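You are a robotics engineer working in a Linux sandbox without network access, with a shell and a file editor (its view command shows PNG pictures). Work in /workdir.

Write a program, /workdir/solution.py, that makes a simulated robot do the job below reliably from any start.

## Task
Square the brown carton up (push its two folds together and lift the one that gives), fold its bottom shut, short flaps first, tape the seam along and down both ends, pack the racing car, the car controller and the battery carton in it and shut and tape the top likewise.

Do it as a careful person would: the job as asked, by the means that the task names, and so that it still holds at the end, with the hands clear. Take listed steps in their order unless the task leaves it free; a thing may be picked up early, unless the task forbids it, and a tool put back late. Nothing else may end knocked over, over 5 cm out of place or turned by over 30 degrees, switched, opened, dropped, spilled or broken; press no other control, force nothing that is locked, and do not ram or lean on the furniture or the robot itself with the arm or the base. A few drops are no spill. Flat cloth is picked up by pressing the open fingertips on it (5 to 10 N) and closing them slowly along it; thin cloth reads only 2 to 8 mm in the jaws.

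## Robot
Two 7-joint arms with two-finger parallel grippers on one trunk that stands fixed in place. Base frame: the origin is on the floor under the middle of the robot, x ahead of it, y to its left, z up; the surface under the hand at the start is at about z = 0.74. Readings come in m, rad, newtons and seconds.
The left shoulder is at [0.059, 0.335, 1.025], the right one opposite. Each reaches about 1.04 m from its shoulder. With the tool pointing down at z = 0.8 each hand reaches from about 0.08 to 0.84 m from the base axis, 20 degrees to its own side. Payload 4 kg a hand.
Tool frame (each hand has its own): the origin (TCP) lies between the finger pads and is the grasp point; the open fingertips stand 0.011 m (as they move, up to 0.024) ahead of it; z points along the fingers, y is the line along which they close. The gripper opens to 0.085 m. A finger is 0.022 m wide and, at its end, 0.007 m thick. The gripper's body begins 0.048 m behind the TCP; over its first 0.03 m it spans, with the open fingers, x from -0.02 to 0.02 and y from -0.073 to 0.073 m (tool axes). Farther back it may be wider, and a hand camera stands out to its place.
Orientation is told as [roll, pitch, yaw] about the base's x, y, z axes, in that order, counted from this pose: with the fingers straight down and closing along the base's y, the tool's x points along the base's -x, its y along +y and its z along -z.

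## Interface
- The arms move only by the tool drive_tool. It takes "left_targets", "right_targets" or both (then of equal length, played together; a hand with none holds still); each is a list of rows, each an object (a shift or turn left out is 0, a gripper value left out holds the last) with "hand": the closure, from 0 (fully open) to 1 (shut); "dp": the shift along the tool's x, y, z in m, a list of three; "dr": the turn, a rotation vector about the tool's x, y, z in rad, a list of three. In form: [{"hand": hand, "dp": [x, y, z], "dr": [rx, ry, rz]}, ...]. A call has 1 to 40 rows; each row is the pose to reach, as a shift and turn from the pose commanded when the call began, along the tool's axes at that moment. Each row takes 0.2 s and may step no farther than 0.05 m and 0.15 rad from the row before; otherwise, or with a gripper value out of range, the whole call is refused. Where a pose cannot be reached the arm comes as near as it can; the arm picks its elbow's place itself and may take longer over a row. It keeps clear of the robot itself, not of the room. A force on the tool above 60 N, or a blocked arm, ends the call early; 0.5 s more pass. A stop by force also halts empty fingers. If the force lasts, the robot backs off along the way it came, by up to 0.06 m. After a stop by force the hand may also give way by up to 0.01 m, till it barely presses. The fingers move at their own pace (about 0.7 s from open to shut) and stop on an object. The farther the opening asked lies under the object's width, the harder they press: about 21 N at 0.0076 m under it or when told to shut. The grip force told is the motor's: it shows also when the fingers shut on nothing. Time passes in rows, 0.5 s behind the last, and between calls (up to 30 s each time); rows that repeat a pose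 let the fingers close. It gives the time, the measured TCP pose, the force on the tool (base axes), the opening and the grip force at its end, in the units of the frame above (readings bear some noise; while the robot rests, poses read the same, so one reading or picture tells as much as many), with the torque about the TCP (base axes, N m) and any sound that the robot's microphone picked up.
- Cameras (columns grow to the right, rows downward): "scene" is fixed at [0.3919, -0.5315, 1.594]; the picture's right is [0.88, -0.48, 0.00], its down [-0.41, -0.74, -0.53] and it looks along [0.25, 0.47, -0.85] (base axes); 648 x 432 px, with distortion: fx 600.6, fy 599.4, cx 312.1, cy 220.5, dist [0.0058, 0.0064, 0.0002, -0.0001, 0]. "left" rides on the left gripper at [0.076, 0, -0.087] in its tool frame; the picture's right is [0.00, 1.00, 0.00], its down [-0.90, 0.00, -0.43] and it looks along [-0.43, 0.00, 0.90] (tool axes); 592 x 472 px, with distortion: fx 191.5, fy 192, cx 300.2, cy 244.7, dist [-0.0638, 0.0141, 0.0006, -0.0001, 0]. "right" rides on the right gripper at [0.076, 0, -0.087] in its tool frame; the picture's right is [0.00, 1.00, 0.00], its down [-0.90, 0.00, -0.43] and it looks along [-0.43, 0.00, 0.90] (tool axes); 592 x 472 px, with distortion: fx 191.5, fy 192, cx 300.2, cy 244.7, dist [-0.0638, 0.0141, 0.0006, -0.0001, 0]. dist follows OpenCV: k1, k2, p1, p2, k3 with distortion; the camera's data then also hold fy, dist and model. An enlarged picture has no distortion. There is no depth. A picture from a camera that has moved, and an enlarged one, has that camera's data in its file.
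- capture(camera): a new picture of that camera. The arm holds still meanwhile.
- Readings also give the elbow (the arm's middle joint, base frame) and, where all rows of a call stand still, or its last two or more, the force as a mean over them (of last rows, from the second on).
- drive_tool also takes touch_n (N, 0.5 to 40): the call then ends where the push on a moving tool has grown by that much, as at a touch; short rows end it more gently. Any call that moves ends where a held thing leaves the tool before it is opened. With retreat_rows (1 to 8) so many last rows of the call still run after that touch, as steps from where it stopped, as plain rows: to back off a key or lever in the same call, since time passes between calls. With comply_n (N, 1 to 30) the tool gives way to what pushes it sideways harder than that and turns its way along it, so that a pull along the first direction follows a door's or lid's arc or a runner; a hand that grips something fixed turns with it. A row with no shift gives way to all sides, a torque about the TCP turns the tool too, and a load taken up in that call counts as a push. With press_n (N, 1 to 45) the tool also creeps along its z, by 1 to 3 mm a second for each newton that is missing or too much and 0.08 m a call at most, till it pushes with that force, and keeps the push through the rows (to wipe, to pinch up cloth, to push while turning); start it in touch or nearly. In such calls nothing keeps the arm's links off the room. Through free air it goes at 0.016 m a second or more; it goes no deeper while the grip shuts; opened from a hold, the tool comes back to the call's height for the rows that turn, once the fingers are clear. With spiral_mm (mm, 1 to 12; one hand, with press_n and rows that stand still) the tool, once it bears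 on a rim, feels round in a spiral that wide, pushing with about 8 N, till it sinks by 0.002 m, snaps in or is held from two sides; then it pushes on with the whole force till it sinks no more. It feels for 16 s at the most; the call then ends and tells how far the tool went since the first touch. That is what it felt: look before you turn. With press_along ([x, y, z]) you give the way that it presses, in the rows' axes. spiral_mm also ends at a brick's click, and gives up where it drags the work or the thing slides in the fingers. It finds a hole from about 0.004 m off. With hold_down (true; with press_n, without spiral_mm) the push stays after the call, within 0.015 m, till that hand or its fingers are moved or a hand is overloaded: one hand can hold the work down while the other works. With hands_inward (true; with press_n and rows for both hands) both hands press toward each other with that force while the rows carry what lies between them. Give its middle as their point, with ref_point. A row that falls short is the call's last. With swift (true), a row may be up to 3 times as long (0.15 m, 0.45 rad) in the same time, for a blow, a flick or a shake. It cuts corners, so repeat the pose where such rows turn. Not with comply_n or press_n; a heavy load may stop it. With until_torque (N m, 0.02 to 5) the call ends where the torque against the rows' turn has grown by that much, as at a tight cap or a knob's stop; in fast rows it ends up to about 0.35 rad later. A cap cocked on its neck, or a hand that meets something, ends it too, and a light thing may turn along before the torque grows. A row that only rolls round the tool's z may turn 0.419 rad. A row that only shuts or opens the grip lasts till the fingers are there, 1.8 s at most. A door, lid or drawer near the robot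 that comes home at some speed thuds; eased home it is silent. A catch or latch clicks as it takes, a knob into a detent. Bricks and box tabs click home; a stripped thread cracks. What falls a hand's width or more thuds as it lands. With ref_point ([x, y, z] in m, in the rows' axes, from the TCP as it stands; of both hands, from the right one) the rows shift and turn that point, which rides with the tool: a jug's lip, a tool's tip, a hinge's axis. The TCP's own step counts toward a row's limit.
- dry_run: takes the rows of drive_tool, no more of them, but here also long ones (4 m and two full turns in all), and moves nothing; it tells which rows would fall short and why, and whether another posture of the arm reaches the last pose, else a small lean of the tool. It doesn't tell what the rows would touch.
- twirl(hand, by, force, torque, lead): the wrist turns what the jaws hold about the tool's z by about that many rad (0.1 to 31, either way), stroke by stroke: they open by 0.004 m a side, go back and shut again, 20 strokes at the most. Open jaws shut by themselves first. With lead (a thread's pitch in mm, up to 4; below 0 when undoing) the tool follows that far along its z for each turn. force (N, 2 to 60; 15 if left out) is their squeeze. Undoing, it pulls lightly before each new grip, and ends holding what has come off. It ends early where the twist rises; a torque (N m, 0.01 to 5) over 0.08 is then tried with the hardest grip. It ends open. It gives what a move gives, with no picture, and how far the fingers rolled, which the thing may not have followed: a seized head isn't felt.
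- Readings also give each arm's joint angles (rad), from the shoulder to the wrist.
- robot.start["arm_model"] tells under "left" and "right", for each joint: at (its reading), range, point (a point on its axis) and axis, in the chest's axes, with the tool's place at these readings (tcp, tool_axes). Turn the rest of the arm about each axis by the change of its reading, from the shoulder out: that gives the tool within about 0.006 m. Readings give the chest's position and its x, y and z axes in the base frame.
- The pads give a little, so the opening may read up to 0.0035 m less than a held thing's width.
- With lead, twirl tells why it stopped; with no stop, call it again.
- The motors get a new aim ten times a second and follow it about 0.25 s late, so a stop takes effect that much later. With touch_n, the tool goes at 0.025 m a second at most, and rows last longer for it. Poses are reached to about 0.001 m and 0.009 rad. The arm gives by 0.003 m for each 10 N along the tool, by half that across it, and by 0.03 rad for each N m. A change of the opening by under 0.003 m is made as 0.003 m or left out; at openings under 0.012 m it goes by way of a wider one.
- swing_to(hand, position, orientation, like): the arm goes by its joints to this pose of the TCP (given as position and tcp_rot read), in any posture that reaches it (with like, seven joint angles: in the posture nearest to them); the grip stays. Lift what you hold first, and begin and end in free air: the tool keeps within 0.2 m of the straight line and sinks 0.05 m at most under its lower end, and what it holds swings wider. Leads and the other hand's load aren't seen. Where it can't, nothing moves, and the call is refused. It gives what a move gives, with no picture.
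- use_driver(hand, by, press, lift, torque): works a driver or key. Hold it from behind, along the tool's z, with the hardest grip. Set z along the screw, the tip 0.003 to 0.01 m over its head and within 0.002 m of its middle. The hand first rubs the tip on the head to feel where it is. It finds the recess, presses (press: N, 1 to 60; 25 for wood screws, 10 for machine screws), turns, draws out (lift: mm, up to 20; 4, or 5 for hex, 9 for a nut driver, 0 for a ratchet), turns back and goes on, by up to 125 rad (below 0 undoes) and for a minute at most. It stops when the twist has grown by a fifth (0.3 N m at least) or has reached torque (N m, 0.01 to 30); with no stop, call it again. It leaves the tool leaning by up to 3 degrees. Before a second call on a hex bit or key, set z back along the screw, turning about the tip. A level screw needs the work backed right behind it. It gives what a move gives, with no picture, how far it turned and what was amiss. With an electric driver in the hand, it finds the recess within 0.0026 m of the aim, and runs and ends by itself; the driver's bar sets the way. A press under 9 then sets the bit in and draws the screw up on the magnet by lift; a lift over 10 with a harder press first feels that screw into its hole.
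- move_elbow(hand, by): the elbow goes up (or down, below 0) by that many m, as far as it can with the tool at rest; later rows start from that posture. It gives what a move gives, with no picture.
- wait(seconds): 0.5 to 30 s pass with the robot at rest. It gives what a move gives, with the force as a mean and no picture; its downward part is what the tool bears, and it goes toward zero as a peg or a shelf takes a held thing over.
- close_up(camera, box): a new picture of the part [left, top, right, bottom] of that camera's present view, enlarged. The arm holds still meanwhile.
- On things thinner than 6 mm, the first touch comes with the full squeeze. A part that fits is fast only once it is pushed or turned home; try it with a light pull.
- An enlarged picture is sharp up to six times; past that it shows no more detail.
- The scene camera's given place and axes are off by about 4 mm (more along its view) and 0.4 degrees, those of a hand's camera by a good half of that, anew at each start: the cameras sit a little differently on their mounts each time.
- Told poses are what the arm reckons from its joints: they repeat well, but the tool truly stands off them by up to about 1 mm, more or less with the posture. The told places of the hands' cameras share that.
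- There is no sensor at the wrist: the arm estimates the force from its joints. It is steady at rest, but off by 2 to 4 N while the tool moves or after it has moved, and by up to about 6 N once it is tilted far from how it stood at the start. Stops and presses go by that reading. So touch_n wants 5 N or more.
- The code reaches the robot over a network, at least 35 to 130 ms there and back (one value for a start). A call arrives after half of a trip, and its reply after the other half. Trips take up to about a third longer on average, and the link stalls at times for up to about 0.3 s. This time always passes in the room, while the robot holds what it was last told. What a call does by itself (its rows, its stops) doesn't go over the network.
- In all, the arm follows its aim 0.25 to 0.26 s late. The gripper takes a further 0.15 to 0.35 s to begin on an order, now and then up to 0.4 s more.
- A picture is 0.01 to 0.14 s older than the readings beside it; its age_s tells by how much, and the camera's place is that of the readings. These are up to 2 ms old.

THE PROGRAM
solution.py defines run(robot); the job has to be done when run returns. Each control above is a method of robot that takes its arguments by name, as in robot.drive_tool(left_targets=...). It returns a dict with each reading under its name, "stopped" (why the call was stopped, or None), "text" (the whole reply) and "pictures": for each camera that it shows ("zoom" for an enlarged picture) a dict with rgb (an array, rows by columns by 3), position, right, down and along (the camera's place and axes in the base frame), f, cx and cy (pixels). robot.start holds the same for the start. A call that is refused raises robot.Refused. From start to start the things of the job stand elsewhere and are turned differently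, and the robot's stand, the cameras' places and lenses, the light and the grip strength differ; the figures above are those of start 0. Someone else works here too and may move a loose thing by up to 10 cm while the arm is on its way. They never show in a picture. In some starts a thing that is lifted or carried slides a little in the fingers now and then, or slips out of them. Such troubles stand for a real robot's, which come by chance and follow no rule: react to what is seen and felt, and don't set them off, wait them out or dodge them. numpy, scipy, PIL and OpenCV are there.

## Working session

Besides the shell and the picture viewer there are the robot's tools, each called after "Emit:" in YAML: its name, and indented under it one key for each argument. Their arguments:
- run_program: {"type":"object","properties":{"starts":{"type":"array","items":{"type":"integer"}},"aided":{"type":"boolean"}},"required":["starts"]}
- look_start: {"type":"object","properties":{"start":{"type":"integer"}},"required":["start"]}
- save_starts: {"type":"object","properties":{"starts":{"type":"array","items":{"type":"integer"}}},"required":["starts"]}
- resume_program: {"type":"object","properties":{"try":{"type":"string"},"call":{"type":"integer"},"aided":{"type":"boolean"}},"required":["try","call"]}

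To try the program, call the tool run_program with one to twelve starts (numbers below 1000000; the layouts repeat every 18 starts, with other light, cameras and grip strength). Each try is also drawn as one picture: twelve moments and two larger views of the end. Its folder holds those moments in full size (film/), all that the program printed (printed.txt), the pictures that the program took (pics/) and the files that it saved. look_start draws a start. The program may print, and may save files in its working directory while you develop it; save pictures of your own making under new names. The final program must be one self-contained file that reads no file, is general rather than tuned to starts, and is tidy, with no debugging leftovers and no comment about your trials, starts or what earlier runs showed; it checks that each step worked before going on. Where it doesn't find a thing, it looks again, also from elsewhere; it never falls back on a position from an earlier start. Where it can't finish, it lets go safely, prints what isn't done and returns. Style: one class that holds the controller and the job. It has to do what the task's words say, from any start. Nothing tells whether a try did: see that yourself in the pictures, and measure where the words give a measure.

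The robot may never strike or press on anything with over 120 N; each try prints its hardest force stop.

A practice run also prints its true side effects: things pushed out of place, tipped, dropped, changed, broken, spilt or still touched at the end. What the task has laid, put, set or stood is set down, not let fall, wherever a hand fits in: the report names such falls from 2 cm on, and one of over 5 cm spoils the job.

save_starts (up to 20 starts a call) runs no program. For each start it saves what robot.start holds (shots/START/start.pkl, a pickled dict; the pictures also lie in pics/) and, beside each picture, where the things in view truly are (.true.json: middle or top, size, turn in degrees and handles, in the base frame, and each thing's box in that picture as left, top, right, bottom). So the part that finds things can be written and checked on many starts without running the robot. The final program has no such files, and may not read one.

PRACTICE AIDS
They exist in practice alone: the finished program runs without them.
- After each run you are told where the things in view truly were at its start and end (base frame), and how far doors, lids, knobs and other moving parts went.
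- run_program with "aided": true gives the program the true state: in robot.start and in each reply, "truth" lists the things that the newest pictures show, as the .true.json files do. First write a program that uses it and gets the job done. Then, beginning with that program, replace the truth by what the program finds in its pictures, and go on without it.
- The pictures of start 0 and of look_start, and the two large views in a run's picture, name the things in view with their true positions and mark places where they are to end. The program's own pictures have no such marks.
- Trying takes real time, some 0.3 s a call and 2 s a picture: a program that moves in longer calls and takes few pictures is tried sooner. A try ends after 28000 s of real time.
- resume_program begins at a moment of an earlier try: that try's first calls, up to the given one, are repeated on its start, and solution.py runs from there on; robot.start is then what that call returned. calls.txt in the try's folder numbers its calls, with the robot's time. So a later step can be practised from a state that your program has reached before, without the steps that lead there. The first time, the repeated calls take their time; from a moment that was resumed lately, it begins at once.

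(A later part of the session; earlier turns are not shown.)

```bash
cd /workdir; sed -n 520,1000p solution.py
```

```text
        along, across = (step * np.arange(-round(size / step), round(size / step) + 1) for size in half)
        return self.sample(picture, middle + along[:, None, None] * s + across[:, None] * l)

    # ------------------------------------------------------------------ finding things by their outline

    def blobs(self, picture, name, height, least, most):
        """Convex outlines, as pixels and as points at a height, of a thing's colour with an area within limits.

        The glossy battery carton is also tried together with the glare next to it.
        """
        masks, outlines = [self.coloured(picture["tints"], name)], []
        right, left = SIDES["left" if name in GOODS else "right"]
        if name == "battery carton":
            grey = cv2.cvtColor(picture["rgb"], cv2.COLOR_RGB2GRAY)
            masks.append(masks[0] | (grey > 1.35 * cv2.medianBlur(grey, 75)))
        for mask in masks:
            mask = cv2.morphologyEx((mask & picture["clear"]).astype(np.uint8), cv2.MORPH_CLOSE, np.ones((3, 3)))
            outlines += cv2.findContours(mask, cv2.RETR_EXTERNAL, cv2.CHAIN_APPROX_NONE)[0]
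        for hull in (cv2.convexHull(outline)[:, 0] for outline in outlines if len(outline) > 20):
            outline = np.vstack([np.linspace(corner, after, round(math.dist(corner, after)), endpoint=False)
                                 for corner, after in zip(hull, np.roll(hull, -1, axis=0))])
            points = self.cast(picture, outline, height)[:, :2].astype(np.float32)
            middle = points.mean(axis=0)
            if least < cv2.contourArea(points) < most and 0.15 < middle[0] < 1.0 and right < middle[1] < left:
                yield outline, points

    def overhang(self, picture, outline, body):
        """How far, in pixels, the points of an outline lie outside the silhouette of a convex body."""
        points = self.project(picture, body)
        hull = points[cv2.convexHull(points.astype(np.float32), returnPoints=False).ravel()]
        sides = np.roll(hull, -1, axis=0) - hull
        normals = sides[:, ::-1] * [1, -1] / np.linalg.norm(sides, axis=1)[:, None]
        return (outline @ normals.T - (hull * normals).sum(axis=1)).max(axis=1)

    def fit(self, picture, parts, place):
        """The place on the table where bodies best fill their outlines, and the mean misfit."""
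        def misfit(values):
            origin, turn = np.array([values[0], values[1], TABLE]), spin(Z, values[2])
            return np.concatenate([self.overhang(picture, outline, origin + body @ turn.T) for outline, body in parts])

        result = least_squares(misfit, place, x_scale=[0.001, 0.001, 1], loss="soft_l1", max_nfev=30)
        distance = np.linalg.norm(picture["eye"] - [*result.x[:2], TABLE])
        return tuple(result.x), np.abs(result.fun).mean() * distance / picture["f"]

    @staticmethod
    def coloured(tints, name):
        """Where a picture's tints are those of a thing."""
        red, yellow, bright = np.moveaxis(tints, -1, 0)
        if name == "racing car":
            return (red < -0.35) & (bright > -1.7)
        if name == "car controller":
            return (red + yellow < -0.28) & (red > -0.3) & (bright > -0.5)
        if name == "battery carton":
            return ((yellow > 0.25) | ((red - yellow > 0.35) & (red > 0.1))) & (bright > -1.0)
        return (red - yellow > 0.52) & (red > 0.2)

    def see_good(self, picture, name):
        """The place of one of the goods with its length, width and height as it lies, or None."""
        red, yellow, _ = np.moveaxis(picture["tints"], 2, 0)
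        length, width, height = GOODS[name]["size"]
        boxy, found = name == "battery carton", []
        ways = [((length, width, height), 0), ((length, height, width), 0.0008)] + [((height, width, length), 0.0008)] * boxy
        for outline, points in self.blobs(picture, name, TABLE + height / 2, 0.6 * length * width, 5 * length * width):
            inside = cv2.fillPoly(np.zeros(red.shape, np.uint8), [outline.astype(np.int32)], 1)
            round_it = (cv2.dilate(inside, np.ones((9, 9))) > cv2.dilate(inside, np.ones((5, 5)))) & picture["clear"]
            on_table = np.sum(np.abs(yellow[round_it]) < 0.22) > 0.55 * round_it.sum()
            striped = np.mean(red[inside > 0] > 0.2) > 0.04 and np.mean(yellow[inside > 0] > 0.25) > 0.12
            if on_table and (striped or not boxy):
                middle, sides, angle = cv2.minAreaRect(points)
                for (size, doubt), turn in product(ways, (0, 90) if boxy else [90 * (sides[1] > sides[0])]):
                    place, misfit = self.fit(picture, [(outline, good_body(size, boxy))], (*middle, angle + turn))
                    found.append((misfit + doubt, (*place[:2], wrap(place[2], 180), size)))
        misfit, place = min(found, default=(1, None))
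        return place if misfit < GOODS[name]["fit"] + self.leeway else None

    def see_gun(self, picture):
        """The place of the tape gun and what it lies on (side plate, hub or edge), or None."""
        found = []
        blobs = self.blobs(picture, "gun", TABLE + 0.05, 0.001, 0.008)
        for (hub, hub_points), (handle, handle_points) in permutations(blobs, 2):
            line = hub_points.mean(axis=0) - handle_points.mean(axis=0)
            if 0.07 < np.linalg.norm(line) < 0.17:
                angle = bearing(line) - 12
                guess = hub_points.mean(axis=0) - (spin(Z, angle) @ GUN_HUB)[:2]
                parts = [(hub, HUB_BODY + GUN_HEIGHT * Z), (handle, HANDLE_BODY + GUN_HEIGHT * Z)]
                found.append(self.fit(picture, parts, (*guess, angle))[::-1])
        misfit, place = min(found, default=(1, None))
        return (*place, "plate") if misfit < 0.0045 else self.see_toppled_gun(picture)

    def see_toppled_gun(self, picture):
        """The same from its handle alone: a red bar with the tape roll or the pale plate at one end."""
        found = []
        for _, points in self.blobs(picture, "gun", TABLE + GUN_HEIGHT, 0.0015, 0.007):
            middle, sides, angle = cv2.minAreaRect(points)
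            for turn in (0, 180) if 0.085 < max(sides) < 0.17 and max(sides) > 2.2 * min(sides) else ():
                turn += angle + 90 * (sides[1] > sides[0])
                origin = np.r_[middle, 0] - spin(Z, turn) @ (HANDLE_END + max(sides) / 2 * X)
                roll = origin + spin(Z, turn) @ [GUN_HUB[0], HANDLE_END[1], 0]
                tints, seen = self.plan(picture, (*roll[:2], turn), TABLE + 0.06, (0.05, 0.085), 0.003)
                red, yellow, _ = np.moveaxis(tints * seen[..., None], 2, 0)
                share = np.mean(red > 0.15) + np.mean(red + yellow < -0.3) / 2
                rim = ((red > 0.2) & (yellow > 0.3)).mean(axis=0)
                band = np.convolve(rim, np.ones(15) / 15, "same")
                on_edge = band.max() > 0.5
                origin += on_edge * 0.003 * (band.argmax() - len(band) // 2) * heading(turn + 90)
                found.append((share, (*origin[:2], turn, "edge" if on_edge else "hub")))
        share, place = max(found, default=(0, None))
        return place if share > 0.2 else None

    def lies_at(self, picture, name, place):
        """Whether what shows of the gun or of one of the goods lies within its outline at a place."""
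        if name in GOODS:
            body = good_body(place[3], True)
        else:
            body = (HUB_BODY if place[3] == "plate" else HANDLE_BODY) + GUN_HEIGHT * Z
        body = [place[0], place[1], TABLE] + body @ spin(Z, place[2]).T
        scale = np.linalg.norm(picture["eye"] - body.mean(axis=0)) / picture["f"]
        misses = [np.percentile(self.overhang(picture, outline, body), 95) * scale
                  for outline, _ in self.blobs(picture, name, body[:, 2].mean(), 0.0012, 0.03)]
        return min(misses, default=1) < 0.006

    def see_gun_in_hand(self, picture):
        """How far the handle has slid lengthwise and crosswise between the pads and has turned, or None."""
        mask = cv2.morphologyEx(self.coloured(picture["tints"], "gun").astype(np.uint8), cv2.MORPH_OPEN, np.ones((5, 5)))
        outlines = cv2.findContours(mask, cv2.RETR_EXTERNAL, cv2.CHAIN_APPROX_NONE)[0]
        hub = max(outlines, key=cv2.contourArea, default=None)
        if hub is None or cv2.contourArea(hub) < 4000:
            return None
        hull, (position, tool) = cv2.convexHull(hub), self.pose("right")
        outline = np.array([pixel for pixel in hub[:, 0].tolist()
                            if cv2.pointPolygonTest(hull, pixel, True) < 1.2 and pixel[1] > 1], float)

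        def misfit(slip):
            origin, turn = gun_in_hand(slip)
            return self.overhang(picture, outline, position + (origin + slip[3] * Y + HUB_BODY @ turn.T) @ tool.T)

        result = least_squares(misfit, np.zeros(4), x_scale=[0.001, 0.001, 1, 0.001], loss="soft_l1", max_nfev=60)
        return result.x[:3] if np.median(np.abs(result.fun)) < 2 else None

    def see_tape(self, picture, seam, end):
        """Whether tape covers one half of a seam and runs on down the wall at that end.

        Glare may hide it on a stretch of the top.
        """
        top, s, l = seam
        run = np.r_[np.arange(-END, -0.006, 0.002), np.arange(0.012, 0.04, 0.001)][:, None, None]
        across = np.array([-0.046, -0.038, -0.014, -0.007, 0.007, 0.014, 0.038, 0.046])[:, None]
        tints, _ = self.sample(picture, top + end * (END + run.clip(None, 0)) * s - run.clip(0) * Z + across * l)
        tape = np.median(tints[:, 2:6], axis=1)
        darker = (tape - np.median(tints[:, [0, 1, 6, 7]], axis=1)) @ (X + Y)
        glossy = tape[:, 2] - tints[:, [1, 6], 2].max(axis=1)
        shows = [np.median(part) > 0.15 for part in np.array_split(np.maximum(darker, glossy), 9)]
        return sum(shows[:6]) >= 2 and all(shows[6:])

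    def see_packed(self, picture, place):
        """The names of the goods that show on the floor of the open carton."""
        tints, _ = self.plan(picture, place, TABLE + 0.035, (LONG / 2 - 0.008, SHORT / 2 - 0.008), 0.002)
        tints = tints - np.median(tints, axis=(0, 1))
        masks = {name: self.coloured(tints, name) for name in GOODS}
        masks["battery carton"] &= tints[..., 2] > 0.1      # the shaded walls have its tint too
        return [name for name in GOODS if masks[name].sum() * 0.002 ** 2 > 0.25 * np.prod(GOODS[name]["size"][:2])]

    # ------------------------------------------------------------------ finding the carton by its top edges

    def edges(self, picture, place, height, half, step):
        """The strength of edges across s and across l on a level plane, and where it is in view."""
        tints, seen = self.plan(picture, place, height, half, step)
        tints = np.dstack([7 * tints[..., 0] - 3 * tints[..., 1], tints[..., 2]])
        seen = cv2.erode(seen.astype(np.uint8), np.ones((5, 5))) > 0
        sharp, long = max(0.6, 0.0012 / step), 0.008 / step
        slopes = [np.gradient(cv2.GaussianBlur(tints, (0, 0), sigmaX=x, sigmaY=y), axis=axis)
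                  for axis, (x, y) in enumerate([(long, sharp), (sharp, long)])]
        return [np.linalg.norm(slope, axis=2) * seen * 0.003 / step for slope in slopes], seen

    def search_top(self, picture, guess, height, size, spread):
        """The place near a guess where the four edges of a level rectangle show best.

        The wider the spread of headings, the farther from the guess it is sought.
        """
        step, span, best = 0.003, round(np.interp(spread, [6, 16, 50], [5, 45, 70])), (0, guess)
        a, b = (round(side / 2 / step) for side in size)
        for angle in guess[2] + np.arange(-spread, spread + 1, 2):
            place = (*guess[:2], angle)
            strengths, seen = self.edges(picture, place, height, ((a + span) * step, (b + span) * step), step)
            ends, sides = (cv2.blur(np.where(seen, cv2.dilate(np.minimum(strength / 0.14, 1), np.ones((2, 2))), 0.4), box)
                           for strength, box in zip(strengths, [(2 * b, 1), (1, 2 * a)]))
            n = 2 * span + 1
            scores = np.array([ends[:n, b:b + n], ends[-n:, b:b + n], sides[a:a + n, :n], sides[a:a + n, -n:]])
            score = scores.mean(axis=0) + 0.5 * scores.min(axis=0)
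            i, j = np.unravel_index(score.argmax(), score.shape)
            middle, s, l = self.frame(place, 0)
            best = max(best, (score[i, j], (*(middle + step * ((i - span) * s + (j - span) * l))[:2], angle)))
        return best[1]

    def refine_top(self, picture, place, height, size):
        """A rectangle's place fitted to its edges, and whether they bear it out."""
        step, half = 0.001, np.round(np.array(size) * 500).astype(int)
        for window in (9, 6):
            strengths, _ = self.edges(picture, place, height, (half + 15) * step, step)
            rows, offsets, sides = [], [], []
            for axis, sign in product((0, 1), (-1, 1)):
                strength = np.moveaxis(strengths[axis], axis, 0)
                line = half[axis] + 15 + sign * half[axis]
                for at in np.linspace(-0.85, 0.85, 12) * half[1 - axis]:
                    profile = strength[line - window:line + window + 1, half[1 - axis] + 15 + round(at)]
                    if profile.max() > 0.09:
                        weights = np.maximum(profile - 0.5 * profile.max(), 0)
                        offsets.append(weights @ np.arange(-window, window + 1) / weights.sum())
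                        rows.append([1 - axis, axis, math.radians(at) * (2 * axis - 1), sign * half[axis] / 100])
                        sides.append(2 * axis + (sign > 0))
            if len(rows) < 12:
                return place, False
            rows = np.array(rows)
            fit = least_squares(lambda x: np.r_[rows @ x - offsets, 0.3 * x[3]], np.zeros(4), loss="cauchy")
            middle, s, l = self.frame(place, 0)
            place = (*(middle + step * (fit.x[0] * s + fit.x[1] * l))[:2], place[2] + fit.x[2])
        support = np.sort(np.bincount(sides, np.abs(fit.fun[:-1]) < 3.5, 4))
        return place, support[1] >= 6 and support.sum() >= 30 and abs(fit.x[3]) < 4

    def see_carton(self, picture, shape, guess, spread):
        """The carton's likeliest place in a shape, and whether it is sure.

        The heading of the flat one leads from its long wall to its short one; the slits show which is which.
        """
        height, size = SHAPES[shape]
        place, sure = self.refine_top(picture, self.search_top(picture, guess, height, size, spread), height, size)
        if shape != "flat":
            return place, sure
        bright = self.plan(picture, place, height, (0.05, 0.125), 0.001)[0][..., 2]
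        profile = np.hstack([bright[:, :60], bright[:, -60:]]).mean(axis=1)
        behind, ahead = (np.median(part) - part.min() for part in (profile[:31], profile[-31:]))
        return (*place[:2], wrap(place[2] + 180 * (behind > ahead))), sure and abs(ahead - behind) > 0.08

    # ------------------------------------------------------------------ looking for things

    def survey(self):
        """Look down on the table with both hands, turn them round and look again."""
        self.retire(*HANDS)
        for shift in (0, -0.06):
            views = {hand: [] for hand in HANDS}
            for camera in (-X, X):
                self.reach(*[self.view(hand, np.array([0.53 + shift, y, TABLE]), 0.41, camera)
                             for hand, y in zip(HANDS, (0.10, -0.34))], jaws={"left": 0, "right": 0})
                for hand in HANDS:
                    views[hand].append(self.picture(hand))
            if all([self.calibrate(hand, views[hand]) for hand in HANDS]):
                break
        for name in GOODS:
            self.places[name] = self.see_good(views["left"][1], name) or self.see_good(views["left"][0], name)
        self.places["tape gun"] = self.see_gun(views["right"][0]) or self.see_gun(views["right"][1])
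        self.retire("right")

    def find(self, name):
        """The place of the gun or of one of the goods: sought where it was, beside that, then all over."""
        hand, see = ("left", partial(self.see_good, name=name)) if name in GOODS else ("right", self.see_gun)
        close, other = (0.33, "right") if name in GOODS else (0.37, "left")

        def look(spot, distance):
            pose = self.view(hand, np.array([*spot[:2], TABLE + 0.03]), distance, X)
            if math.dist(pose[0][:2], self.goal[other][0][:2]) < HAND_ROOM:
                return None
            self.reach(**{hand: pose}, jaws={hand: 0})
            return see(self.picture(hand))

        last = self.places.get(name)
        spots = [np.add(last[:2], shift) for shift in ((-0.02, 0), (-0.08, 0.08), (0.06, -0.08))] if last else []
        for count, spot in enumerate(spots + LOOKOUTS[hand]):
            place = look(spot, close if count < len(spots) else 0.4)
            if place:
                if math.dist(place[:2], spot) > 0.06:
                    place = look((place[0] - 0.02, place[1]), close) or place
                self.places[name] = place
                return place
        self.leeway = 0.002
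        raise RuntimeError(f"the {name} is not to be seen")

    def look_for_carton(self, shape, guess, spread=16, held=False):
        """The carton's place if it has a given shape, else None.

        A hand that holds it hides one end, and an edge on the table could pass for the other.
        So a held carton is first sought only close to where it was.
        """
        height, aimed = SHAPES[shape][0], guess
        for count, spread in enumerate((6, 6, 6, 16, 16) if held else (spread, spread, 90, 90, 90)):
            middle, s, l = self.frame(aimed, height)
            side = math.copysign(1, l @ heading(60)) * (-1 if count in (2, 4) else 1)
            eye = middle + (0.05 * held + 0.04 * (count > 2)) * s
            self.reach(right=self.view("right", eye, min(0.41, 1.24 - height), side * l), jaws={"right": 0})
            place, sure = self.see_carton(self.picture("right"), shape, aimed, spread)
            if sure and (count > 1 or self.near(place, aimed, 0.05, 20)):
                self.places["carton"] = place
                return place
            aimed = place if sure or (shape == "flat" and count < 2) else guess
        return None

    def find_carton(self, shape, **options):
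        place = self.look_for_carton(shape, self.places["carton"], **options)
        if place is None:
            raise RuntimeError(f"the carton is not to be seen {shape}")
        return place

    def goods_inside(self, carton):
        """The goods that show in the open carton, from above or, against glare, from its right."""
        middle, _, l = self.frame(carton, SHAPES["open"][0])
        seen = []
        for aside in (0, 0.15):
            self.reach(right=self.view("right", middle - aside * l, 0.31, l))
            seen += self.see_packed(self.picture("right"), carton)
        return seen

    def is_taped(self, seam):
        """Look at both ends of a seam, from a second point where the first shows no tape."""
        top, s, l = seam
        for hand, end in zip(HANDS, (-1, 1)):
            for out, up in ((0.21, 0.15), (0.23, 0.2)):
                poses = {other: self.aside(other) for other in HANDS}
                poses[hand] = self.view(hand, top + end * out * s - 0.02 * l, up, -l)
                self.reach(**poses, jaws={hand: 0})
                if self.see_tape(self.picture(hand), seam, end):
                    break
            else:
                return False
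        return True

    def take(self, hand, name, choose):
        """Close a hand on a thing, after a last look that it still lies where it was found.

        choose(place) gives the hand's pose, the width to be gripped and the pose to end in.
        """
        margin, self.misses = 0.016 if self.misses else 0.03, self.misses + 1
        place, confirmed = self.find(name), False
        for _ in range(5):
            pose, width, end = choose(place)
            above = self.raised(hand, pose, 0.2 if name in GOODS else 0.25)
            self.reach(**{hand: above}, jaws={hand: min(width + margin, JAWS)})
            self.go(**{hand: shifted(pose, 0.065 * Z)})
            if self.lies_at(self.picture(hand), name, place) or confirmed:
                break
            self.go(**{hand: above})
            seen = self.find(name)
            place, confirmed = seen, self.near(seen, place, 0.007, 7)
        else:
            raise RuntimeError(f"the {name} does not stay in its place")
        self.lower(**{hand: pose})
        self.grip(hand, 0)
        if abs(self.opening(hand) - width) > 0.007:
            raise RuntimeError(f"the fingers have not closed on the {name}")
        self.loads[hand], self.trail, self.misses = (name, self.opening(hand)), [pose], 0
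        return place, pose, end

    # ------------------------------------------------------------------ setting the carton up

    @staticmethod
    def frame(place, height):
        """The middle of a carton at a place (x, y, heading), and its s and l axes."""
        return np.array([place[0], place[1], height]), heading(place[2]), heading(place[2] + 90)

    @staticmethod
    def near(place, other, distance, angle, period=180.0):
        return math.dist(place[:2], other[:2]) < distance and abs(wrap(place[2] - other[2], period)) < angle

    def slide_flat(self, place):
        """Press two fingertips on the flat carton and slide it toward the place where it is opened."""
        turn = float(np.clip(wrap(FLAT_PLACE[2] - place[2]), -105, 105))
        start, end = np.array([*place[:2], TABLE + 2 * BOARD]), np.array([*FLAT_PLACE[:2], TABLE + 2 * BOARD])

        def touch(hand, share, height):
            side = 1 if hand == "left" else -1
            point = start + min(1, 2 * share) * (end - start) + height * Z
            point = point + side * 0.112 * heading(90 + turn * (np.clip(1.5 * share - 0.5, 0, 1) - 0.5))
            return fingertip(point, tools[hand], -Z)

        tools = {"left": axes(-Z, Y), "right": axes(-Z, X)}
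        for hand in HANDS:
            spot = touch(hand, 0, 0)[0] - tip_length(0) * Z
            tools[hand] = self.within_reach(hand, lambda tool: fingertip(spot + 0.05 * Z, tool, -Z),
                                            tools[hand][:, 0], 12 * (hand == "left"))[1]
        self.reach(*[touch(hand, 0, 0.05) for hand in HANDS], jaws={"left": 0, "right": 0})
        self.go(*[touch(hand, 0, -0.004) for hand in HANDS], step=0.012)
        self.go(*[[touch(hand, share, -0.004) for share in np.linspace(0, 1, 25)] for hand in HANDS], step=0.02)
        self.go(*[touch(hand, 1, 0.03) for hand in HANDS], step=0.012)
        self.go(*[touch(hand, 1, 0.15) for hand in HANDS])

    def square_up(self, place):
        """Push the two folds together, lift the one that gives, and bend the sleeve past square."""
        middle, s, l = self.frame(place, TABLE)
        crease = middle - (LONG - SHORT) / 2 * s + BOARD * Z

        def backstop(angle, squeeze, rise=0.0):
            lean = np.interp(angle, [20, 70], [0, 30])
            height = 0.001 + 0.022 * sin(lean)
            along = (LONG + SHORT) / 2 - squeeze + BOARD * sin(angle) - (height - 0.001) * cos(angle) / sin(angle)
            tool = leaning(s, lean, s)
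            return middle + along * s + (height + rise) * Z + tool @ [FINGER[0], 0, -tip_length(0.06)], tool

        def lifter(angle, squeeze, press=-0.005, rise=0.0):
            lean = np.interp(angle, [30, 60, 90, 150], [12, 15, 15, 8])
            tool = leaning(-s, lean, -l)
            fold = crease + SHORT * (sin(angle) * Z - cos(angle) * s)
            edge = fold - BOARD * (sin(angle) * s + cos(angle) * Z)
            drop = edge[2] - max(fold[2] + BOARD - JAWS * sin(lean) - press, TABLE + 0.003)
            point = edge - drop * Z + (drop * min(sin(lean) / cos(lean), cos(angle) / sin(angle)) + squeeze) * s
            return point + JAWS / 2 * (cos(lean) * s + sin(lean) * Z) - tip_length(JAWS) * tool[:, 2] + rise * Z, tool

        self.reach(backstop(2, -0.014, 0.08), lifter(2, -0.014, 0, 0.08), jaws={"left": 0.06, "right": JAWS})
        self.go(backstop(2, -0.014, 0.025), lifter(2, -0.014, 0, 0.025))
        self.lower(backstop(2, -0.014), lifter(2, -0.014, 0), 0.01)
        self.go(backstop(2, 0.027), lifter(2, 0.027), step=0.008)
        self.squeeze(s, 20)
        angles = np.arange(4.5, 92, 2.5)
        squeezes = np.interp(angles, [7, 20, 40, 70, 90], [0.027, 0.008, 0.003, 0.001, 0])
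        self.go(list(map(backstop, angles, squeezes)), list(map(lifter, angles, squeezes)))
        self.go(right=lifter(90, 0, 0.004))
        self.go(left=[shifted(self.goal["left"], 0.04 * s + 0.02 * Z), shifted(self.goal["left"], 0.12 * s + 0.2 * Z)],
                jaws={"left": JAWS})
        self.go(right=[lifter(angle, 0, 0.003) for angle in np.arange(92.5, 133, 2.5)])
        self.wait(9)    # the creases take their set
        self.go(right=shifted(self.goal["right"], 0.096 * Z - 0.024 * s), step=0.005)
        self.go(right=shifted(self.goal["right"], 0.06 * Z - 0.1 * s))

    def stand_up(self, place):
        """Squeeze the lying sleeve between its short walls and stand it on its top flaps."""
        middle, s, l = self.frame(place, TABLE + (SHORT + BOARD) / 2)
        there = np.array([WORK_PLACE[0], WORK_PLACE[1], ON_FLAPS]) - middle

        def hands(gap, shift, angle=0):
            poses = []
            for side in (1, -1):
                tool = axes(-side * cos(18) * s - sin(18) * l, -l)
                point, _ = fingertip(0.028 * Z + side * (LONG / 2 + BOARD + gap) * s, tool, -side * s, 0.06)
                poses.append((middle + shift + spin(s, angle) @ point, spin(s, angle) @ tool))
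            return poses

        self.reach(*hands(0.06, 0.16 * Z), jaws={"left": 0.06, "right": 0.06})
        self.lower(*hands(0.035, 0 * Z))
        self.go(*hands(-0.012, 0 * Z), step=0.007)
        self.squeeze(s, 9)
        self.go(*hands(-0.012, 0.09 * Z), step=0.02)
        ways = [hands(-0.012, 0.09 * Z + share * (there - 0.048 * Z), 90 * share) for share in np.linspace(0, 1, 19)]
        self.go(*map(list, zip(*ways)))
        self.go(*hands(-0.012, there + 0.001 * Z, 90), step=0.008)
        self.go(*hands(0.03, there, 90), step=0.007)
        self.go(*hands(0.09, there + 0.17 * Z, 90))

    def drag_by_flap(self, place, height):
        """Pinch the upright long flap on the left and take the open carton to the work place."""
        turn = wrap(WORK_PLACE[2] - place[2] + 20, 180) - 20
        start = np.array([place[0], place[1], WORK_PLACE[2] - turn])

        def pinch(share, rise=0.0):
            middle, s, l = self.frame(start + share * (WORK_PLACE - start), height)
            return middle + (SHORT + BOARD) / 2 * l + (DEEP / 2 + FLAP - 0.012 + rise) * Z, axes(-Z, s)

        self.reach(pinch(0, 0.06), self.aside("right"), jaws={"left": 0.05})
        self.lower(pinch(0))
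        self.grip("left", 0)
        self.go([pinch(share) for share in np.linspace(0, 1, 2 + int(abs(turn) / 4))], step=0.015)
        self.grip("left", 0.04)
        self.lift("left", 0.06)

    def turn_over(self, place):
        """Squeeze the carton between its long walls and turn its taped bottom down."""
        def hands(gap, height, angle, at):
            middle, _, l = self.frame(at, height)
            poses = []
            for side in (1, -1):
                camera = spin(l, -angle) @ -Z
                slant = 24 * cos(angle)
                tool = axes(-side * cos(slant) * l + sin(slant) * camera, camera)
                point = middle + side * (SHORT / 2 + BOARD / 2 + gap) * l
                rolled = FINGER[0] * (abs(sin(slant)) * side * l + (cos(slant) - 1) * np.sign(slant) * camera)
                poses.append((point + rolled - tip_length(0.06) * tool[:, 2], tool))
            return poses

        place, high = np.array(place), TABLE + 0.205
        self.raise_elbow("left")    # or the wrist comes straight in line with the forearm
        self.reach(*hands(0.08, ON_FLAPS + 0.12, 0, place), jaws={"left": 0.06, "right": 0.06})
        self.lower(*hands(0.03, ON_FLAPS, 0, place))
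        self.go(*hands(-0.012, ON_FLAPS, 0, place), step=0.007)
        self.squeeze(heading(place[2] + 90), 9)
        self.go(*hands(-0.012, high, 0, place), step=0.02)
```

```bash
cd /workdir; sed -n 1000,1520p solution.py
```

```text
        self.go(*hands(-0.012, high, 0, place), step=0.02)
        ways = [hands(-0.012, high, 180 * share, place + share * (WORK_PLACE - place)) for share in np.linspace(0, 1, 31)]
        self.go(*map(list, zip(*ways)))
        self.squeeze(heading(WORK_PLACE[2] + 90), 5)
        self.go(*hands(-0.012, ON_BOTTOM + 0.02, 180, WORK_PLACE), step=0.025)
        self.go(*hands(-0.012, ON_BOTTOM - 0.001, 180, WORK_PLACE), step=0.006)
        self.go(*hands(0.03, ON_BOTTOM, 180, WORK_PLACE), step=0.007)
        self.go(*hands(0.10, ON_BOTTOM + 0.2, 180, WORK_PLACE))

    # ------------------------------------------------------------------ folding

    @staticmethod
    def on_flap(hinge, inward, radius, angle, tool, clear=0.0, opening=0.0):
        """The pose of a fingertip on the outside of a flap that is folded in by an angle.

        Open fingers straddle the flap, and the outer one pushes it.
        """
        push = cos(angle) * inward - sin(angle) * Z
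        point = hinge + radius * (sin(angle) * inward + cos(angle) * Z) - (BOARD / 2 + clear) * push
        return fingertip(point, tool, push, opening, -np.sign(inward @ tool[:, 1]) if opening else 0)

    def presses(self, hand):
        if self.force(hand)[2] < 6:
            raise RuntimeError(f"the {hand} hand does not bear on the flaps")

    def hold_flaps(self, place, height):
        """Press the long flaps down with the left hand, a finger on each."""
        middle, s, _ = self.frame(place, height + (DEEP + BOARD) / 2)
        pose = fingertip(middle - 0.06 * s - 0.013 * Z, leaning(-s, 20, -s), -Z, 0.05)
        if np.linalg.norm(self.goal["left"][0] - pose[0]) > 0.035:
            self.lift("left", max(pose[0][2] + 0.1 - self.goal["left"][0][2], 0))
            self.reach(shifted(pose, 0.1 * Z), jaws={"left": 0.07})
            self.go(shifted(pose, 0.02 * Z), step=0.01)
        self.lift("left", pose[0][2] - self.goal["left"][0][2], step=0.004)
        self.presses("left")

    def fold_flaps(self, place, height):
        """Fold the short flaps, then the long ones. The left hand ends holding them down.

        The open left hand holds both short flaps level till the first long flap lies on them.
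        A fingertip that bears on that flap's edge and slides on toward its crease presses
        the carton down instead of away.
        """
        middle, s, l = self.frame(place, height)
        short_level, long_level = middle + (DEEP / 2 - BOARD) * Z, middle + DEEP / 2 * Z

        def far(angle, clear=0.0):
            tool = leaning(l, np.interp(angle, [0, 60], [11, 6]), -l)
            return self.on_flap(short_level + LONG / 2 * s + 0.024 * l, -s, 0.071, angle, tool, clear, JAWS)

        def near(angle, clear=0.0):
            angle = np.interp(angle, [-4, 25, 55, 75], [-4, 25, 73, 93])
            radius = np.interp(angle, [30, 90], [0.069, 0.042])
            tool = leaning(-s, np.interp(angle, [0, 90], [20, 28]), heading(place[2] - 130))
            return self.on_flap(short_level - LONG / 2 * s + 0.005 * l, s, radius, angle, tool, clear)

        def right(angle, clear=0.0):
            radius = np.interp(angle, [-4, 12, 32, 55, 90], [0.094, 0.0885, 0.081, 0.044, 0.040])
            hinge = long_level - (SHORT / 2 - 0.004) * l + 0.05 * s
            return self.on_flap(hinge, l, radius, angle, leaning(-l, 45, -l), clear)

        def left(angle, clear=0.0):
            radius = np.interp(angle, [0, 60], [0.076, 0.0565])
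            hinge = long_level + SHORT / 2 * l - 0.06 * s
            return self.on_flap(hinge, -l, radius, angle, leaning(-s, 20, -s), clear, 0.05)

        angles = np.linspace(-4, 90, 21)
        self.reach(shifted(far(0, 0.025), 0.04 * Z), shifted(near(0, 0.025), 0.06 * Z), jaws={"left": JAWS, "right": 0})
        self.lower(far(0, 0.02), near(0, 0.02))
        self.go([far(angle) for angle in angles], [near(angle) for angle in angles])
        self.go(far(90, -0.003))
        self.go(right=[shifted(self.goal["right"], 0.04 * Z - 0.015 * s), shifted(self.goal["right"], 0.13 * Z - 0.03 * s)])
        self.go(right=[shifted(right(0, 0.05), 0.05 * Z - 0.08 * s), right(-4, 0.025)])
        self.go(right=[right(angle) for angle in angles] + [right(90, -0.005), right(90, -0.009)])
        self.lift("left", 0.13)
        self.presses("right")
        self.reach(shifted(left(0, 0.028), 0.04 * Z), jaws={"left": 0.05})
        self.go(left(0, 0.025), step=0.025)
        self.go([left(angle) for angle in angles])
        self.hold_flaps(place, height)
        self.go(right=[shifted(self.goal["right"], 0.02 * Z), shifted(self.goal["right"], 0.1 * Z - 0.08 * l)])

    # ------------------------------------------------------------------ taping

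    def holding_gun(self, point, gun_axes, part):
        """The right hand's pose that puts a part of the gun at a point."""
        origin, turn = gun_in_hand(self.gun_slip)
        tool = gun_axes @ turn.T
        return point - tool @ (origin + turn @ part), tool

    def gun_roll(self, place):
        """Poses that slide the gun from a place to its stand and tip it up on the way.

        Its head rests on the table meanwhile, since the pads can't hold it out level.
        """
        heel = np.array([place[0], place[1], TABLE - GUN_HEEL[2]]) + spin(Z, place[2]) @ GUN_HEEL
        stand = np.array([GUN_STAND[0], GUN_STAND[1], TABLE])
        poses = []
        for share in np.linspace(0, 1, 21):
            turn = spin(Z, place[2] + share * wrap(GUN_STAND[2] - place[2]))
            tipped = spin(X, np.interp(share, [0, 0.3, 1], [0, 8, 60]))
            poses.append(self.holding_gun(heel + share * (stand - heel), turn @ tipped, GUN_HEEL))
        return poses

    def carry_gun(self):
        """Lift the gun, however it lies, over the carton to open table.

        One that stands on edge is taken by its roll, and is tipped there toward its side plate.
        """
        def over(place, side, turn):
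            point = [*place[:2], TABLE] + spin(Z, place[2]) @ GUN_HOLDS[side][0]
            return self.within_reach("right", lambda tool: (point, tool), heading(place[2] + turn))

        def choose(place):
            side = place[3]
            turn = 180 * (side != "plate")
            turn += 180 * (self.route("right", self.raised("right", over(place, side, turn), 0.25))[0] > 0.3)
            to = GUN_TIPPING if side == "edge" else GUN_REFUGE
            return over(place, side, turn), GUN_HOLDS[side][1], over(to, side, turn)

        place, pose, end = self.take("right", "tape gun", choose)
        rise = 0.17 if max(place[1], pose[0][1]) < -0.42 else 0.35
        self.go(right=[self.raised("right", pose, share * rise) for share in (0.25, 0.5, 0.75, 1)], step=0.025)
        self.reach(right=shifted(end, rise * Z))
        self.go(right=shifted(end, 0.17 * Z))
        if place[3] == "edge":
            end = end[0] - 0.005 * Z, spin(heading(GUN_TIPPING[2]), 55) @ end[1]
        self.go(right=end, step=0.015)
        self.leave_gun(GUN_REFUGE)

    def turn_gun_over(self):
        """Raise an upside-down gun by its handle's end till it hangs, turn it round and lay it down."""
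        def holding(place, pitch, lean, camera, rise=0.0):
            middle, s, l = self.frame(place, TABLE + rise)
            head = middle + (GUN_HEEL[0] + ROLLER_RADIUS) * s + HANDLE_END[1] * l
            point = head + spin(l, pitch) @ (0.027 * Z + (HANDLE_END[0] + 0.03 - GUN_HEEL[0] - ROLLER_RADIUS) * s)
            return point, leaning(-s, lean, camera * s)

        place, _, _ = self.take("right", "tape gun", lambda place: (holding(place, 0, 65, 1), HANDLE_WIDTH, None))
        self.go(right=[holding(place, pitch, 65 - pitch, 1) for pitch in range(5, 66, 5)])
        self.go(right=holding(GUN_REFUGE, 65, 0, 1, 0.04), step=0.02)
        self.reach(right=holding(GUN_REFUGE, 65, 0, -1, 0.04))
        self.go(right=holding(GUN_REFUGE, 65, 48, -1, 0.04))
        self.go(right=[holding(GUN_REFUGE, pitch, 48, -1) for pitch in range(65, -1, -5)], step=0.015)
        self.leave_gun(GUN_REFUGE)

    def recover_gun(self):
        """Bring a gun that has been dropped to open table, the right way up."""
        for _ in range(5):
            place = self.find("tape gun")
            if place[3] == "plate" and self.near(place, GUN_REFUGE, 0.1, 65, 360):
                return
            if place[3] == "hub" and self.near(place, GUN_REFUGE, 0.05, 15, 360):
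                self.turn_gun_over()
            else:
                self.carry_gun()
        raise RuntimeError("the tape gun does not come to lie the right way up")

    def leave_gun(self, place):
        del self.loads["right"]
        self.places["tape gun"] = place
        self.grip("right", self.opening("right") + 0.033)
        back = shifted(self.goal["right"], -0.07 * self.goal["right"][1][:, 2])
        self.go(right=[back, shifted(back, 0.09 * Z)], step=0.025)

    def take_gun(self):
        self.gun_slip = np.zeros(3)
        place, _, _ = self.take("right", "tape gun", lambda place: (self.gun_roll(place)[0], HANDLE_WIDTH, None))
        self.gun_home = self.gun_home or place
        self.gun_seat = self.see_gun_in_hand(self.picture("right"))
        if self.gun_seat is None:
            del self.loads["right"]
            raise RuntimeError("the tape gun does not show in the hand")
        self.go(right=[shifted(pose, 0.0005 * Z) for pose in self.gun_roll(place)])
        self.lift("right", 0.05, step=0.02)

    def gun_sits_well(self):
        """Learn how the gun sits between the pads now, and tell whether it can be used so."""
        seat = self.see_gun_in_hand(self.picture("right"))
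        if seat is not None:
            self.gun_slip = seat - self.gun_seat
        return seat is not None and np.all(np.abs(self.gun_slip) < (0.014, 0.008, 12))

    def check_gun(self):
        if not self.gun_sits_well():
            raise RuntimeError("the tape gun has slid too far in the fingers")

    def return_gun(self):
        """Lay the gun back where it was first taken from."""
        self.reach(right=shifted(self.gun_roll(self.gun_home)[-1], 0.05 * Z))
        self.gun_sits_well()
        path = self.gun_roll(self.gun_home)[::-1]
        self.go(right=path[0], step=0.012)
        self.go(right=path)
        self.leave_gun(self.gun_home)

    def take_gun_away(self):
        """Break off the taping: raise the gun as far as the arm allows, swing it aside and lay it back."""
        position, tool = self.goal["right"]
        above = np.array([*position[:2], max(position[2], ON_FLAPS + 0.26)])
        self.move(right=(above, tool))
        self.move(right=(np.minimum(above, [0.6, -0.35, above[2]]), tool))
        if "right" in self.loads:
            self.return_gun()

    def gun_at(self, seam, along, rise, angle, across=0.0):
        """The pose with the roller's axis at a point of a seam and the handle at an angle above level."""
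        top, s, l = seam
        head, back = cos(angle) * s - sin(angle) * Z, sin(angle) * s + cos(angle) * Z
        gun_axes = np.column_stack([head, back, np.cross(head, back)])
        return self.holding_gun(top + along * s + rise * Z + across * l, gun_axes, GUN_ROLLER)

    def tape_far_wall(self, seam):
        """Tack the tape low on the far wall and roll it up and over the edge."""
        gun, wall = partial(self.gun_at, seam), END + ROLLER_RADIUS
        self.reach(right=gun(wall - 0.02, 0.03, 60, -0.15))
        self.check_gun()
        self.go(right=[gun(wall + 0.012, 0.02, 70), gun(wall + 0.012, -0.048, 80), gun(wall + 0.008, -0.048, 90)])
        self.check_gun()
        self.go(right=gun(wall - 0.011, -0.048, 90), step=0.006)
        self.go(right=gun(wall - 0.013, -0.002, 90), step=0.005)
        self.go(right=[gun(END + (ROLLER_RADIUS - press) * cos(angle), (ROLLER_RADIUS - press) * sin(angle), 90)
                       for angle, press in ((0, 0.011), (20, 0.007), (40, 0.003), (60, 0.002), (90, 0.003))])

    def tape_top(self, seam):
        """Roll the tape along the seam. The left hand changes to behind the gun on the way."""
        gun, (top, s, l) = partial(self.gun_at, seam), seam
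        self.go(right=gun(0.04, ROLLER_RADIUS - 0.003, 82), step=0.008)
        self.leave_flaps(l)
        self.go(right=[gun(0.04 - 0.125 * k, ROLLER_RADIUS - 0.003 - 0.004 * k, 82 - 40 * k) for k in np.linspace(0, 1, 16)])
        behind = fingertip(top + 0.06 * s + 0.02 * l, axes(-Z, -s), -Z, 0.05)
        self.go(left=[shifted(behind, 0.05 * Z + 0.15 * l), shifted(behind, 0.03 * Z)], jaws={"left": 0.05})
        self.go(left=shifted(behind, -0.010 * Z), step=0.01)
        self.go(right=[gun(-0.085 - (END - 0.085) * k, ROLLER_RADIUS - 0.006, 42 - 8 * k) for k in np.linspace(0, 1, 7)])
        self.gun_sits_well()

    def leave_flaps(self, l):
        self.go([shifted(self.goal["left"], 0.04 * Z), shifted(self.goal["left"], 0.07 * Z + 0.19 * l)], jaws={"left": 0.06})

    def tape_near_wall(self, seam):
        """Roll the tape down the near wall and tip the blade onto it there.

        The roller goes round the edge at a distance, or it would wedge itself on top. A low handle
        keeps the blade off the wall, but it has to pass the shoulder.
        """
        gun, wall = partial(self.gun_at, seam), -END - ROLLER_RADIUS
        low = 32 if seam[0][2] > ON_FLAPS else 27
        self.go(right=[gun(wall + 0.004, 0.011, 32), gun(wall - 0.005, 0.006, low), gun(wall - 0.005, -0.006, low)], step=0.005)
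        self.go(right=gun(wall + 0.006, -0.006, low), step=0.004)
        self.go(right=gun(wall + 0.008, -0.041, low), step=0.005)
        self.sounds = []
        self.go(right=gun(wall + 0.003, -0.041, 46))
        for angle in (50, 53, 56, 59):
            self.go(right=gun(wall + 0.003, -0.041, angle))
            if "snap" in "".join(self.sounds):
                break
        self.tape_laid = True
        self.go(right=gun(wall - 0.025, -0.04, angle), step=0.01)
        self.leave_flaps(seam[2])
        self.go(right=[gun(wall - 0.02, 0.03, 60), gun(-0.05, 0.04, 50, -0.16)])

    # ------------------------------------------------------------------ the goods

    @staticmethod
    def grasp(place, crosswise, flip, lean, offset=0.0):
        """A pose round one of the goods, and the width between the pads.

        The wrist leans to the camera's side, and the fingers take it offset from its middle to the other.
        """
        length, width, height = place[3]
        width = length if crosswise else width
        along = heading(place[2] + 90 * crosswise + flip)
        rise = 0.22 * height + FINGER[0] * abs(sin(lean)) + tip_length(width) * cos(lean)
        point = np.array([place[0], place[1], TABLE + rise]) + (0.008 * sin(lean) - offset) * along
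        return (point, leaning(along, lean, along)), width

    @staticmethod
    def carried(pose, place, to, rise=0.0):
        """The pose of a hand that has taken a thing from one place on the table to another."""
        turn = spin(Z, to[2] - place[2])
        return np.array([to[0], to[1], rise]) + turn @ (pose[0] - [place[0], place[1], 0]), turn @ pose[1]

    def set_down(self, pose):
        """Lower what the left hand carries till it rests, and let it go."""
        stop = self.move(pose, step=0.006, touch_n=8)
        if "left" not in self.loads or self.goal["left"][0][2] > pose[0][2] + 0.035:
            raise RuntimeError(f"a thing has not come down to its place: {stop}")
        self.grip("left", self.loads.pop("left")[1] + 0.01)

    def put_back(self):
        """Carry what the left hand holds back the way it came."""
        start, *way = self.trail
        for pose in way[::-1]:
            self.reach(pose)
        self.go(shifted(start, 0.02 * Z), step=0.02)
        self.set_down(start)

    def park(self, name, spot):
        """Put one of the goods out of the carton's way, where it can be taken from straight above.

        The hand leans along a far thing, or else sideways. The fingers keep away from a near
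        neighbour, and after a miss they try another spot.
        """
        others = [self.places[other][:2] for other in GOODS if other != name and self.places[other]]
        misses = self.misses
        sides = (1, 0) if misses % 2 else (0, 1)

        def choose(place):
            def crowding(offset):
                point = place[:2] - offset * heading(place[2])[:2]
                return max([0] + [0.08 - math.dist(point, other) for other in others])

            offset = sorted(np.array([0, 0.2, -0.2]) * GOODS[name]["size"][0], key=crowding)[misses % 3]
            for tilted, lean, crosswise, flip in product((0, 1), (0, 10, -10, 18, -18, -26, -34), sides, (0, 180)):
                level, width = self.grasp(place, crosswise, flip, lean, 0 if crosswise else offset * cos(flip))
                pose = shifted(self.raised("left", level, 0.075), -0.07 * Z) if tilted else level
                if width > 0.07 or np.linalg.norm(self.wrist("left", shifted(pose, 0.07 * Z))) > REACH + 0.02:
                    continue
                cost, _, joints = self.route("left", self.raised("left", pose, 0.2))
                for end in (self.carried(level, place, (*spot, to)) for to in (0, 180) if cost < 0.3):
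                    if self.route("left", end, pose, joints)[0] < 0.3:
                        return pose, width, end
            raise RuntimeError(f"the {name} is out of reach")

        place, pose, end = self.take("left", name, choose)
        corner = np.array([spot[0], min(place[1], spot[1])])
        way = np.vstack([np.linspace(place[:2], corner, 20), np.linspace(corner, spot, 20)])
        crowded = any(np.linalg.norm(way[:-2] - other, axis=1).min() < 0.125 for other in others if other[1] < spot[1])
        rise = (0.068 if crowded else 0.03) * Z
        self.lift("left", rise[2], step=0.02)
        self.reach(shifted(end, rise + (corner[1] - spot[1]) * Y))
        self.go(shifted(end, rise))
        self.set_down(end)
        self.lift("left", 0.2)
        self.places[name] = (*spot, 0)

    def pack(self, name, carton):
        """Set one of the goods down in its place in the open carton, crosswise to the seam."""
        middle, s, l = self.frame(carton, 0)
        slot, small = GOODS[name]["slot"], GOODS[name]["size"][0] < 0.07
        spot = middle + slot[0] * s + slot[1] * l

        def choose(place):
            options = []
            for flip in (0, 180):
                pose, width = self.grasp(place, small, flip, 10 * small, 0 if small else 0.022 - slot[1])
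                end = self.carried(pose, place, (*spot[:2], carton[2] - 90 - flip), 2 * BOARD)
                options.append((self.route("left", shifted(pose, 0.2 * Z))[0], flip, (pose, width, end)))
            return min(options)[2]

        _, pose, end = self.take("left", name, choose)
        above = shifted(end, (DEEP + FLAP + 0.012) * Z)
        self.lift("left", 0.07)
        self.reach((np.r_[middle[:2] + 0.24 * l[:2] - 0.06 * s[:2], pose[0][2] + 0.07], end[1]))
        self.lift("left", above[0][2] - self.goal["left"][0][2])
        self.go(above)
        self.go(shifted(end, 0.06 * Z), step=0.025)
        self.set_down(end)
        self.go(above, step=0.03)
        self.retire("left")

    # ------------------------------------------------------------------ the job

    def clear_goods(self):
        """Move the goods to the left, the nearest one first and farthest."""
        if not self.places:
            self.survey()
        waiting = {name: self.places[name] or self.find(name) for name in GOODS if name not in self.parked}
        for name in sorted(waiting, key=waiting.get):
            self.park(name, PARKING[len(self.parked)])
            self.parked.append(name)
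        self.retire("left")

    def open_carton(self):
        place = self.look_for_carton("flat", self.places.setdefault("carton", (0.53, -0.24, 45)), 90)
        if place is None:
            self.find_carton("lying")
            return
        for _ in range(4):
            if self.near(place, FLAT_PLACE, 0.025, 8, 360):
                break
            self.slide_flat(place)
            self.places["carton"] = FLAT_PLACE
            place = self.find_carton("flat", spread=50)
        else:
            raise RuntimeError("the flat carton does not slide")
        self.square_up(place)
        self.places["carton"] = (*(place[:2] + SHORT / 2 * heading(place[2])[:2]), place[2])
        self.find_carton("lying")

    def stand_carton(self):
        place = self.look_for_carton("lying", self.places["carton"])
        if place:
            self.stand_up(place)
            self.places["carton"] = (*WORK_PLACE[:2], place[2])
        self.retire(*HANDS)
        self.find_carton("standing")

    def bring_carton(self, height, shape):
        for _ in range(5):
            place = self.find_carton(shape)
            if self.near(place, WORK_PLACE, 0.01, 3):
                return
            self.drag_by_flap(place, height)
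            self.retire("left")
            self.places["carton"] = WORK_PLACE
        raise RuntimeError("the carton does not come to the work place")

    def fold(self, height, before, after):
        if not self.flaps_bent:
            self.bring_carton(height, before)
        self.flaps_bent = True
        self.fold_flaps(self.places["carton"], height)
        self.retire("right")
        self.find_carton(after, held=True)
        self.flaps_bent = False

    def tape(self, height, shape):
        top = height + (DEEP + BOARD) / 2
        astray = self.gun_home not in (None, self.places["tape gun"])
        if astray:
            self.withdraw("left")
            self.recover_gun()
        if not self.tape_laid:
            self.hold_flaps(self.places["carton"], height)
            seam = self.frame(self.find_carton(shape, held=True), top)
            self.take_gun()
            self.tape_far_wall(seam)
            self.tape_top(seam)
            self.tape_near_wall(seam)
            self.return_gun()
        elif astray:
            self.take_gun()
            self.return_gun()
        self.withdraw("left")
        self.tape_laid = False
        if not self.is_taped(self.frame(self.find_carton(shape), top)):
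            raise RuntimeError("the tape does not cover the seam and both ends")

    def turn(self):
        """Bottom up and open, the carton has the same outline: only the tape tells which it is."""
        place = self.find_carton("bottom up")
        if not self.turn_begun or self.is_taped(self.frame(place, SHAPES["bottom up"][0])):
            self.turn_begun = True
            self.turn_over(place)
            self.places["carton"] = WORK_PLACE
        self.retire(*HANDS)
        self.find_carton("open")

    def fill(self):
        """Pack the goods one by one till all of them show in the carton."""
        for _ in range(len(GOODS) + 2):
            carton = self.find_carton("open")
            inside = self.goods_inside(carton)
            missing = [name for name in GOODS if name not in inside]
            if not missing:
                return
            self.retire("right")
            if self.misses:
                self.park(missing[0], PARKING[self.parked.index(missing[0])])
            self.pack(missing[0], carton)
        raise RuntimeError("not all the goods show in the carton")

    def let_go(self, hands):
        """Set down what the hands carry and draw them back clear of the work."""
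        for hand in hands:
            try:
                if hand == "right" and hand in self.loads:
                    self.take_gun_away()
                elif hand in self.loads:
                    self.put_back()
            except RuntimeError as trouble:
                print("While letting go:", trouble)
            if self.loads.pop(hand, None):
                self.move(**{hand: shifted(self.goal[hand], (TABLE - self.goal[hand][0][2]) * Z)}, step=0.01, touch_n=8)
        self.move(jaws={hand: min(self.opening(hand) + 0.02, JAWS) for hand in hands})
        self.move(**{hand: shifted(self.goal[hand], -0.03 * self.goal[hand][1][:, 2]) for hand in hands}, step=0.01)
        self.move(**{hand: self.raised(hand, self.goal[hand], max(1.08 - self.goal[hand][0][2], 0)) for hand in hands})
        try:
            self.retire(*hands)
        except (RuntimeError, self.robot.Refused) as trouble:
            print("While drawing back:", trouble)

    def attempt(self, step, tries, hands=HANDS):
        """Do a step, letting go with some hands and beginning it anew where it goes wrong."""
        for _ in range(tries):
            try:
                step()
                return True
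            except (RuntimeError, self.robot.Refused) as trouble:
                print("Trouble:", trouble)
                self.let_go(hands)
        return False

    def steps(self):
        return [
            ("clear the work place", self.clear_goods, 10),
            ("square the carton up", self.open_carton, 4),
            ("stand it on end", self.stand_carton, 3),
            ("fold its bottom", partial(self.fold, ON_FLAPS, "standing", "bottom up"), 3),
            ("tape its bottom", partial(self.tape, ON_FLAPS, "bottom up"), 6, ["right"]),
            ("turn it over", self.turn, 3),
            ("pack the goods", self.fill, 10),
            ("fold its top", partial(self.fold, ON_BOTTOM, "open", "shut"), 3),
            ("tape its top", partial(self.tape, ON_BOTTOM, "shut"), 6, ["right"]),
        ]

    def do_job(self):
        steps = self.steps()
        while steps and self.attempt(*steps[0][1:]):
            del steps[0]
        self.let_go(HANDS)
        print("Not done: " + ", ".join(step[0] for step in steps) if steps else "The carton is packed and taped.")


def run(robot):
    Packer(robot).do_job()
```

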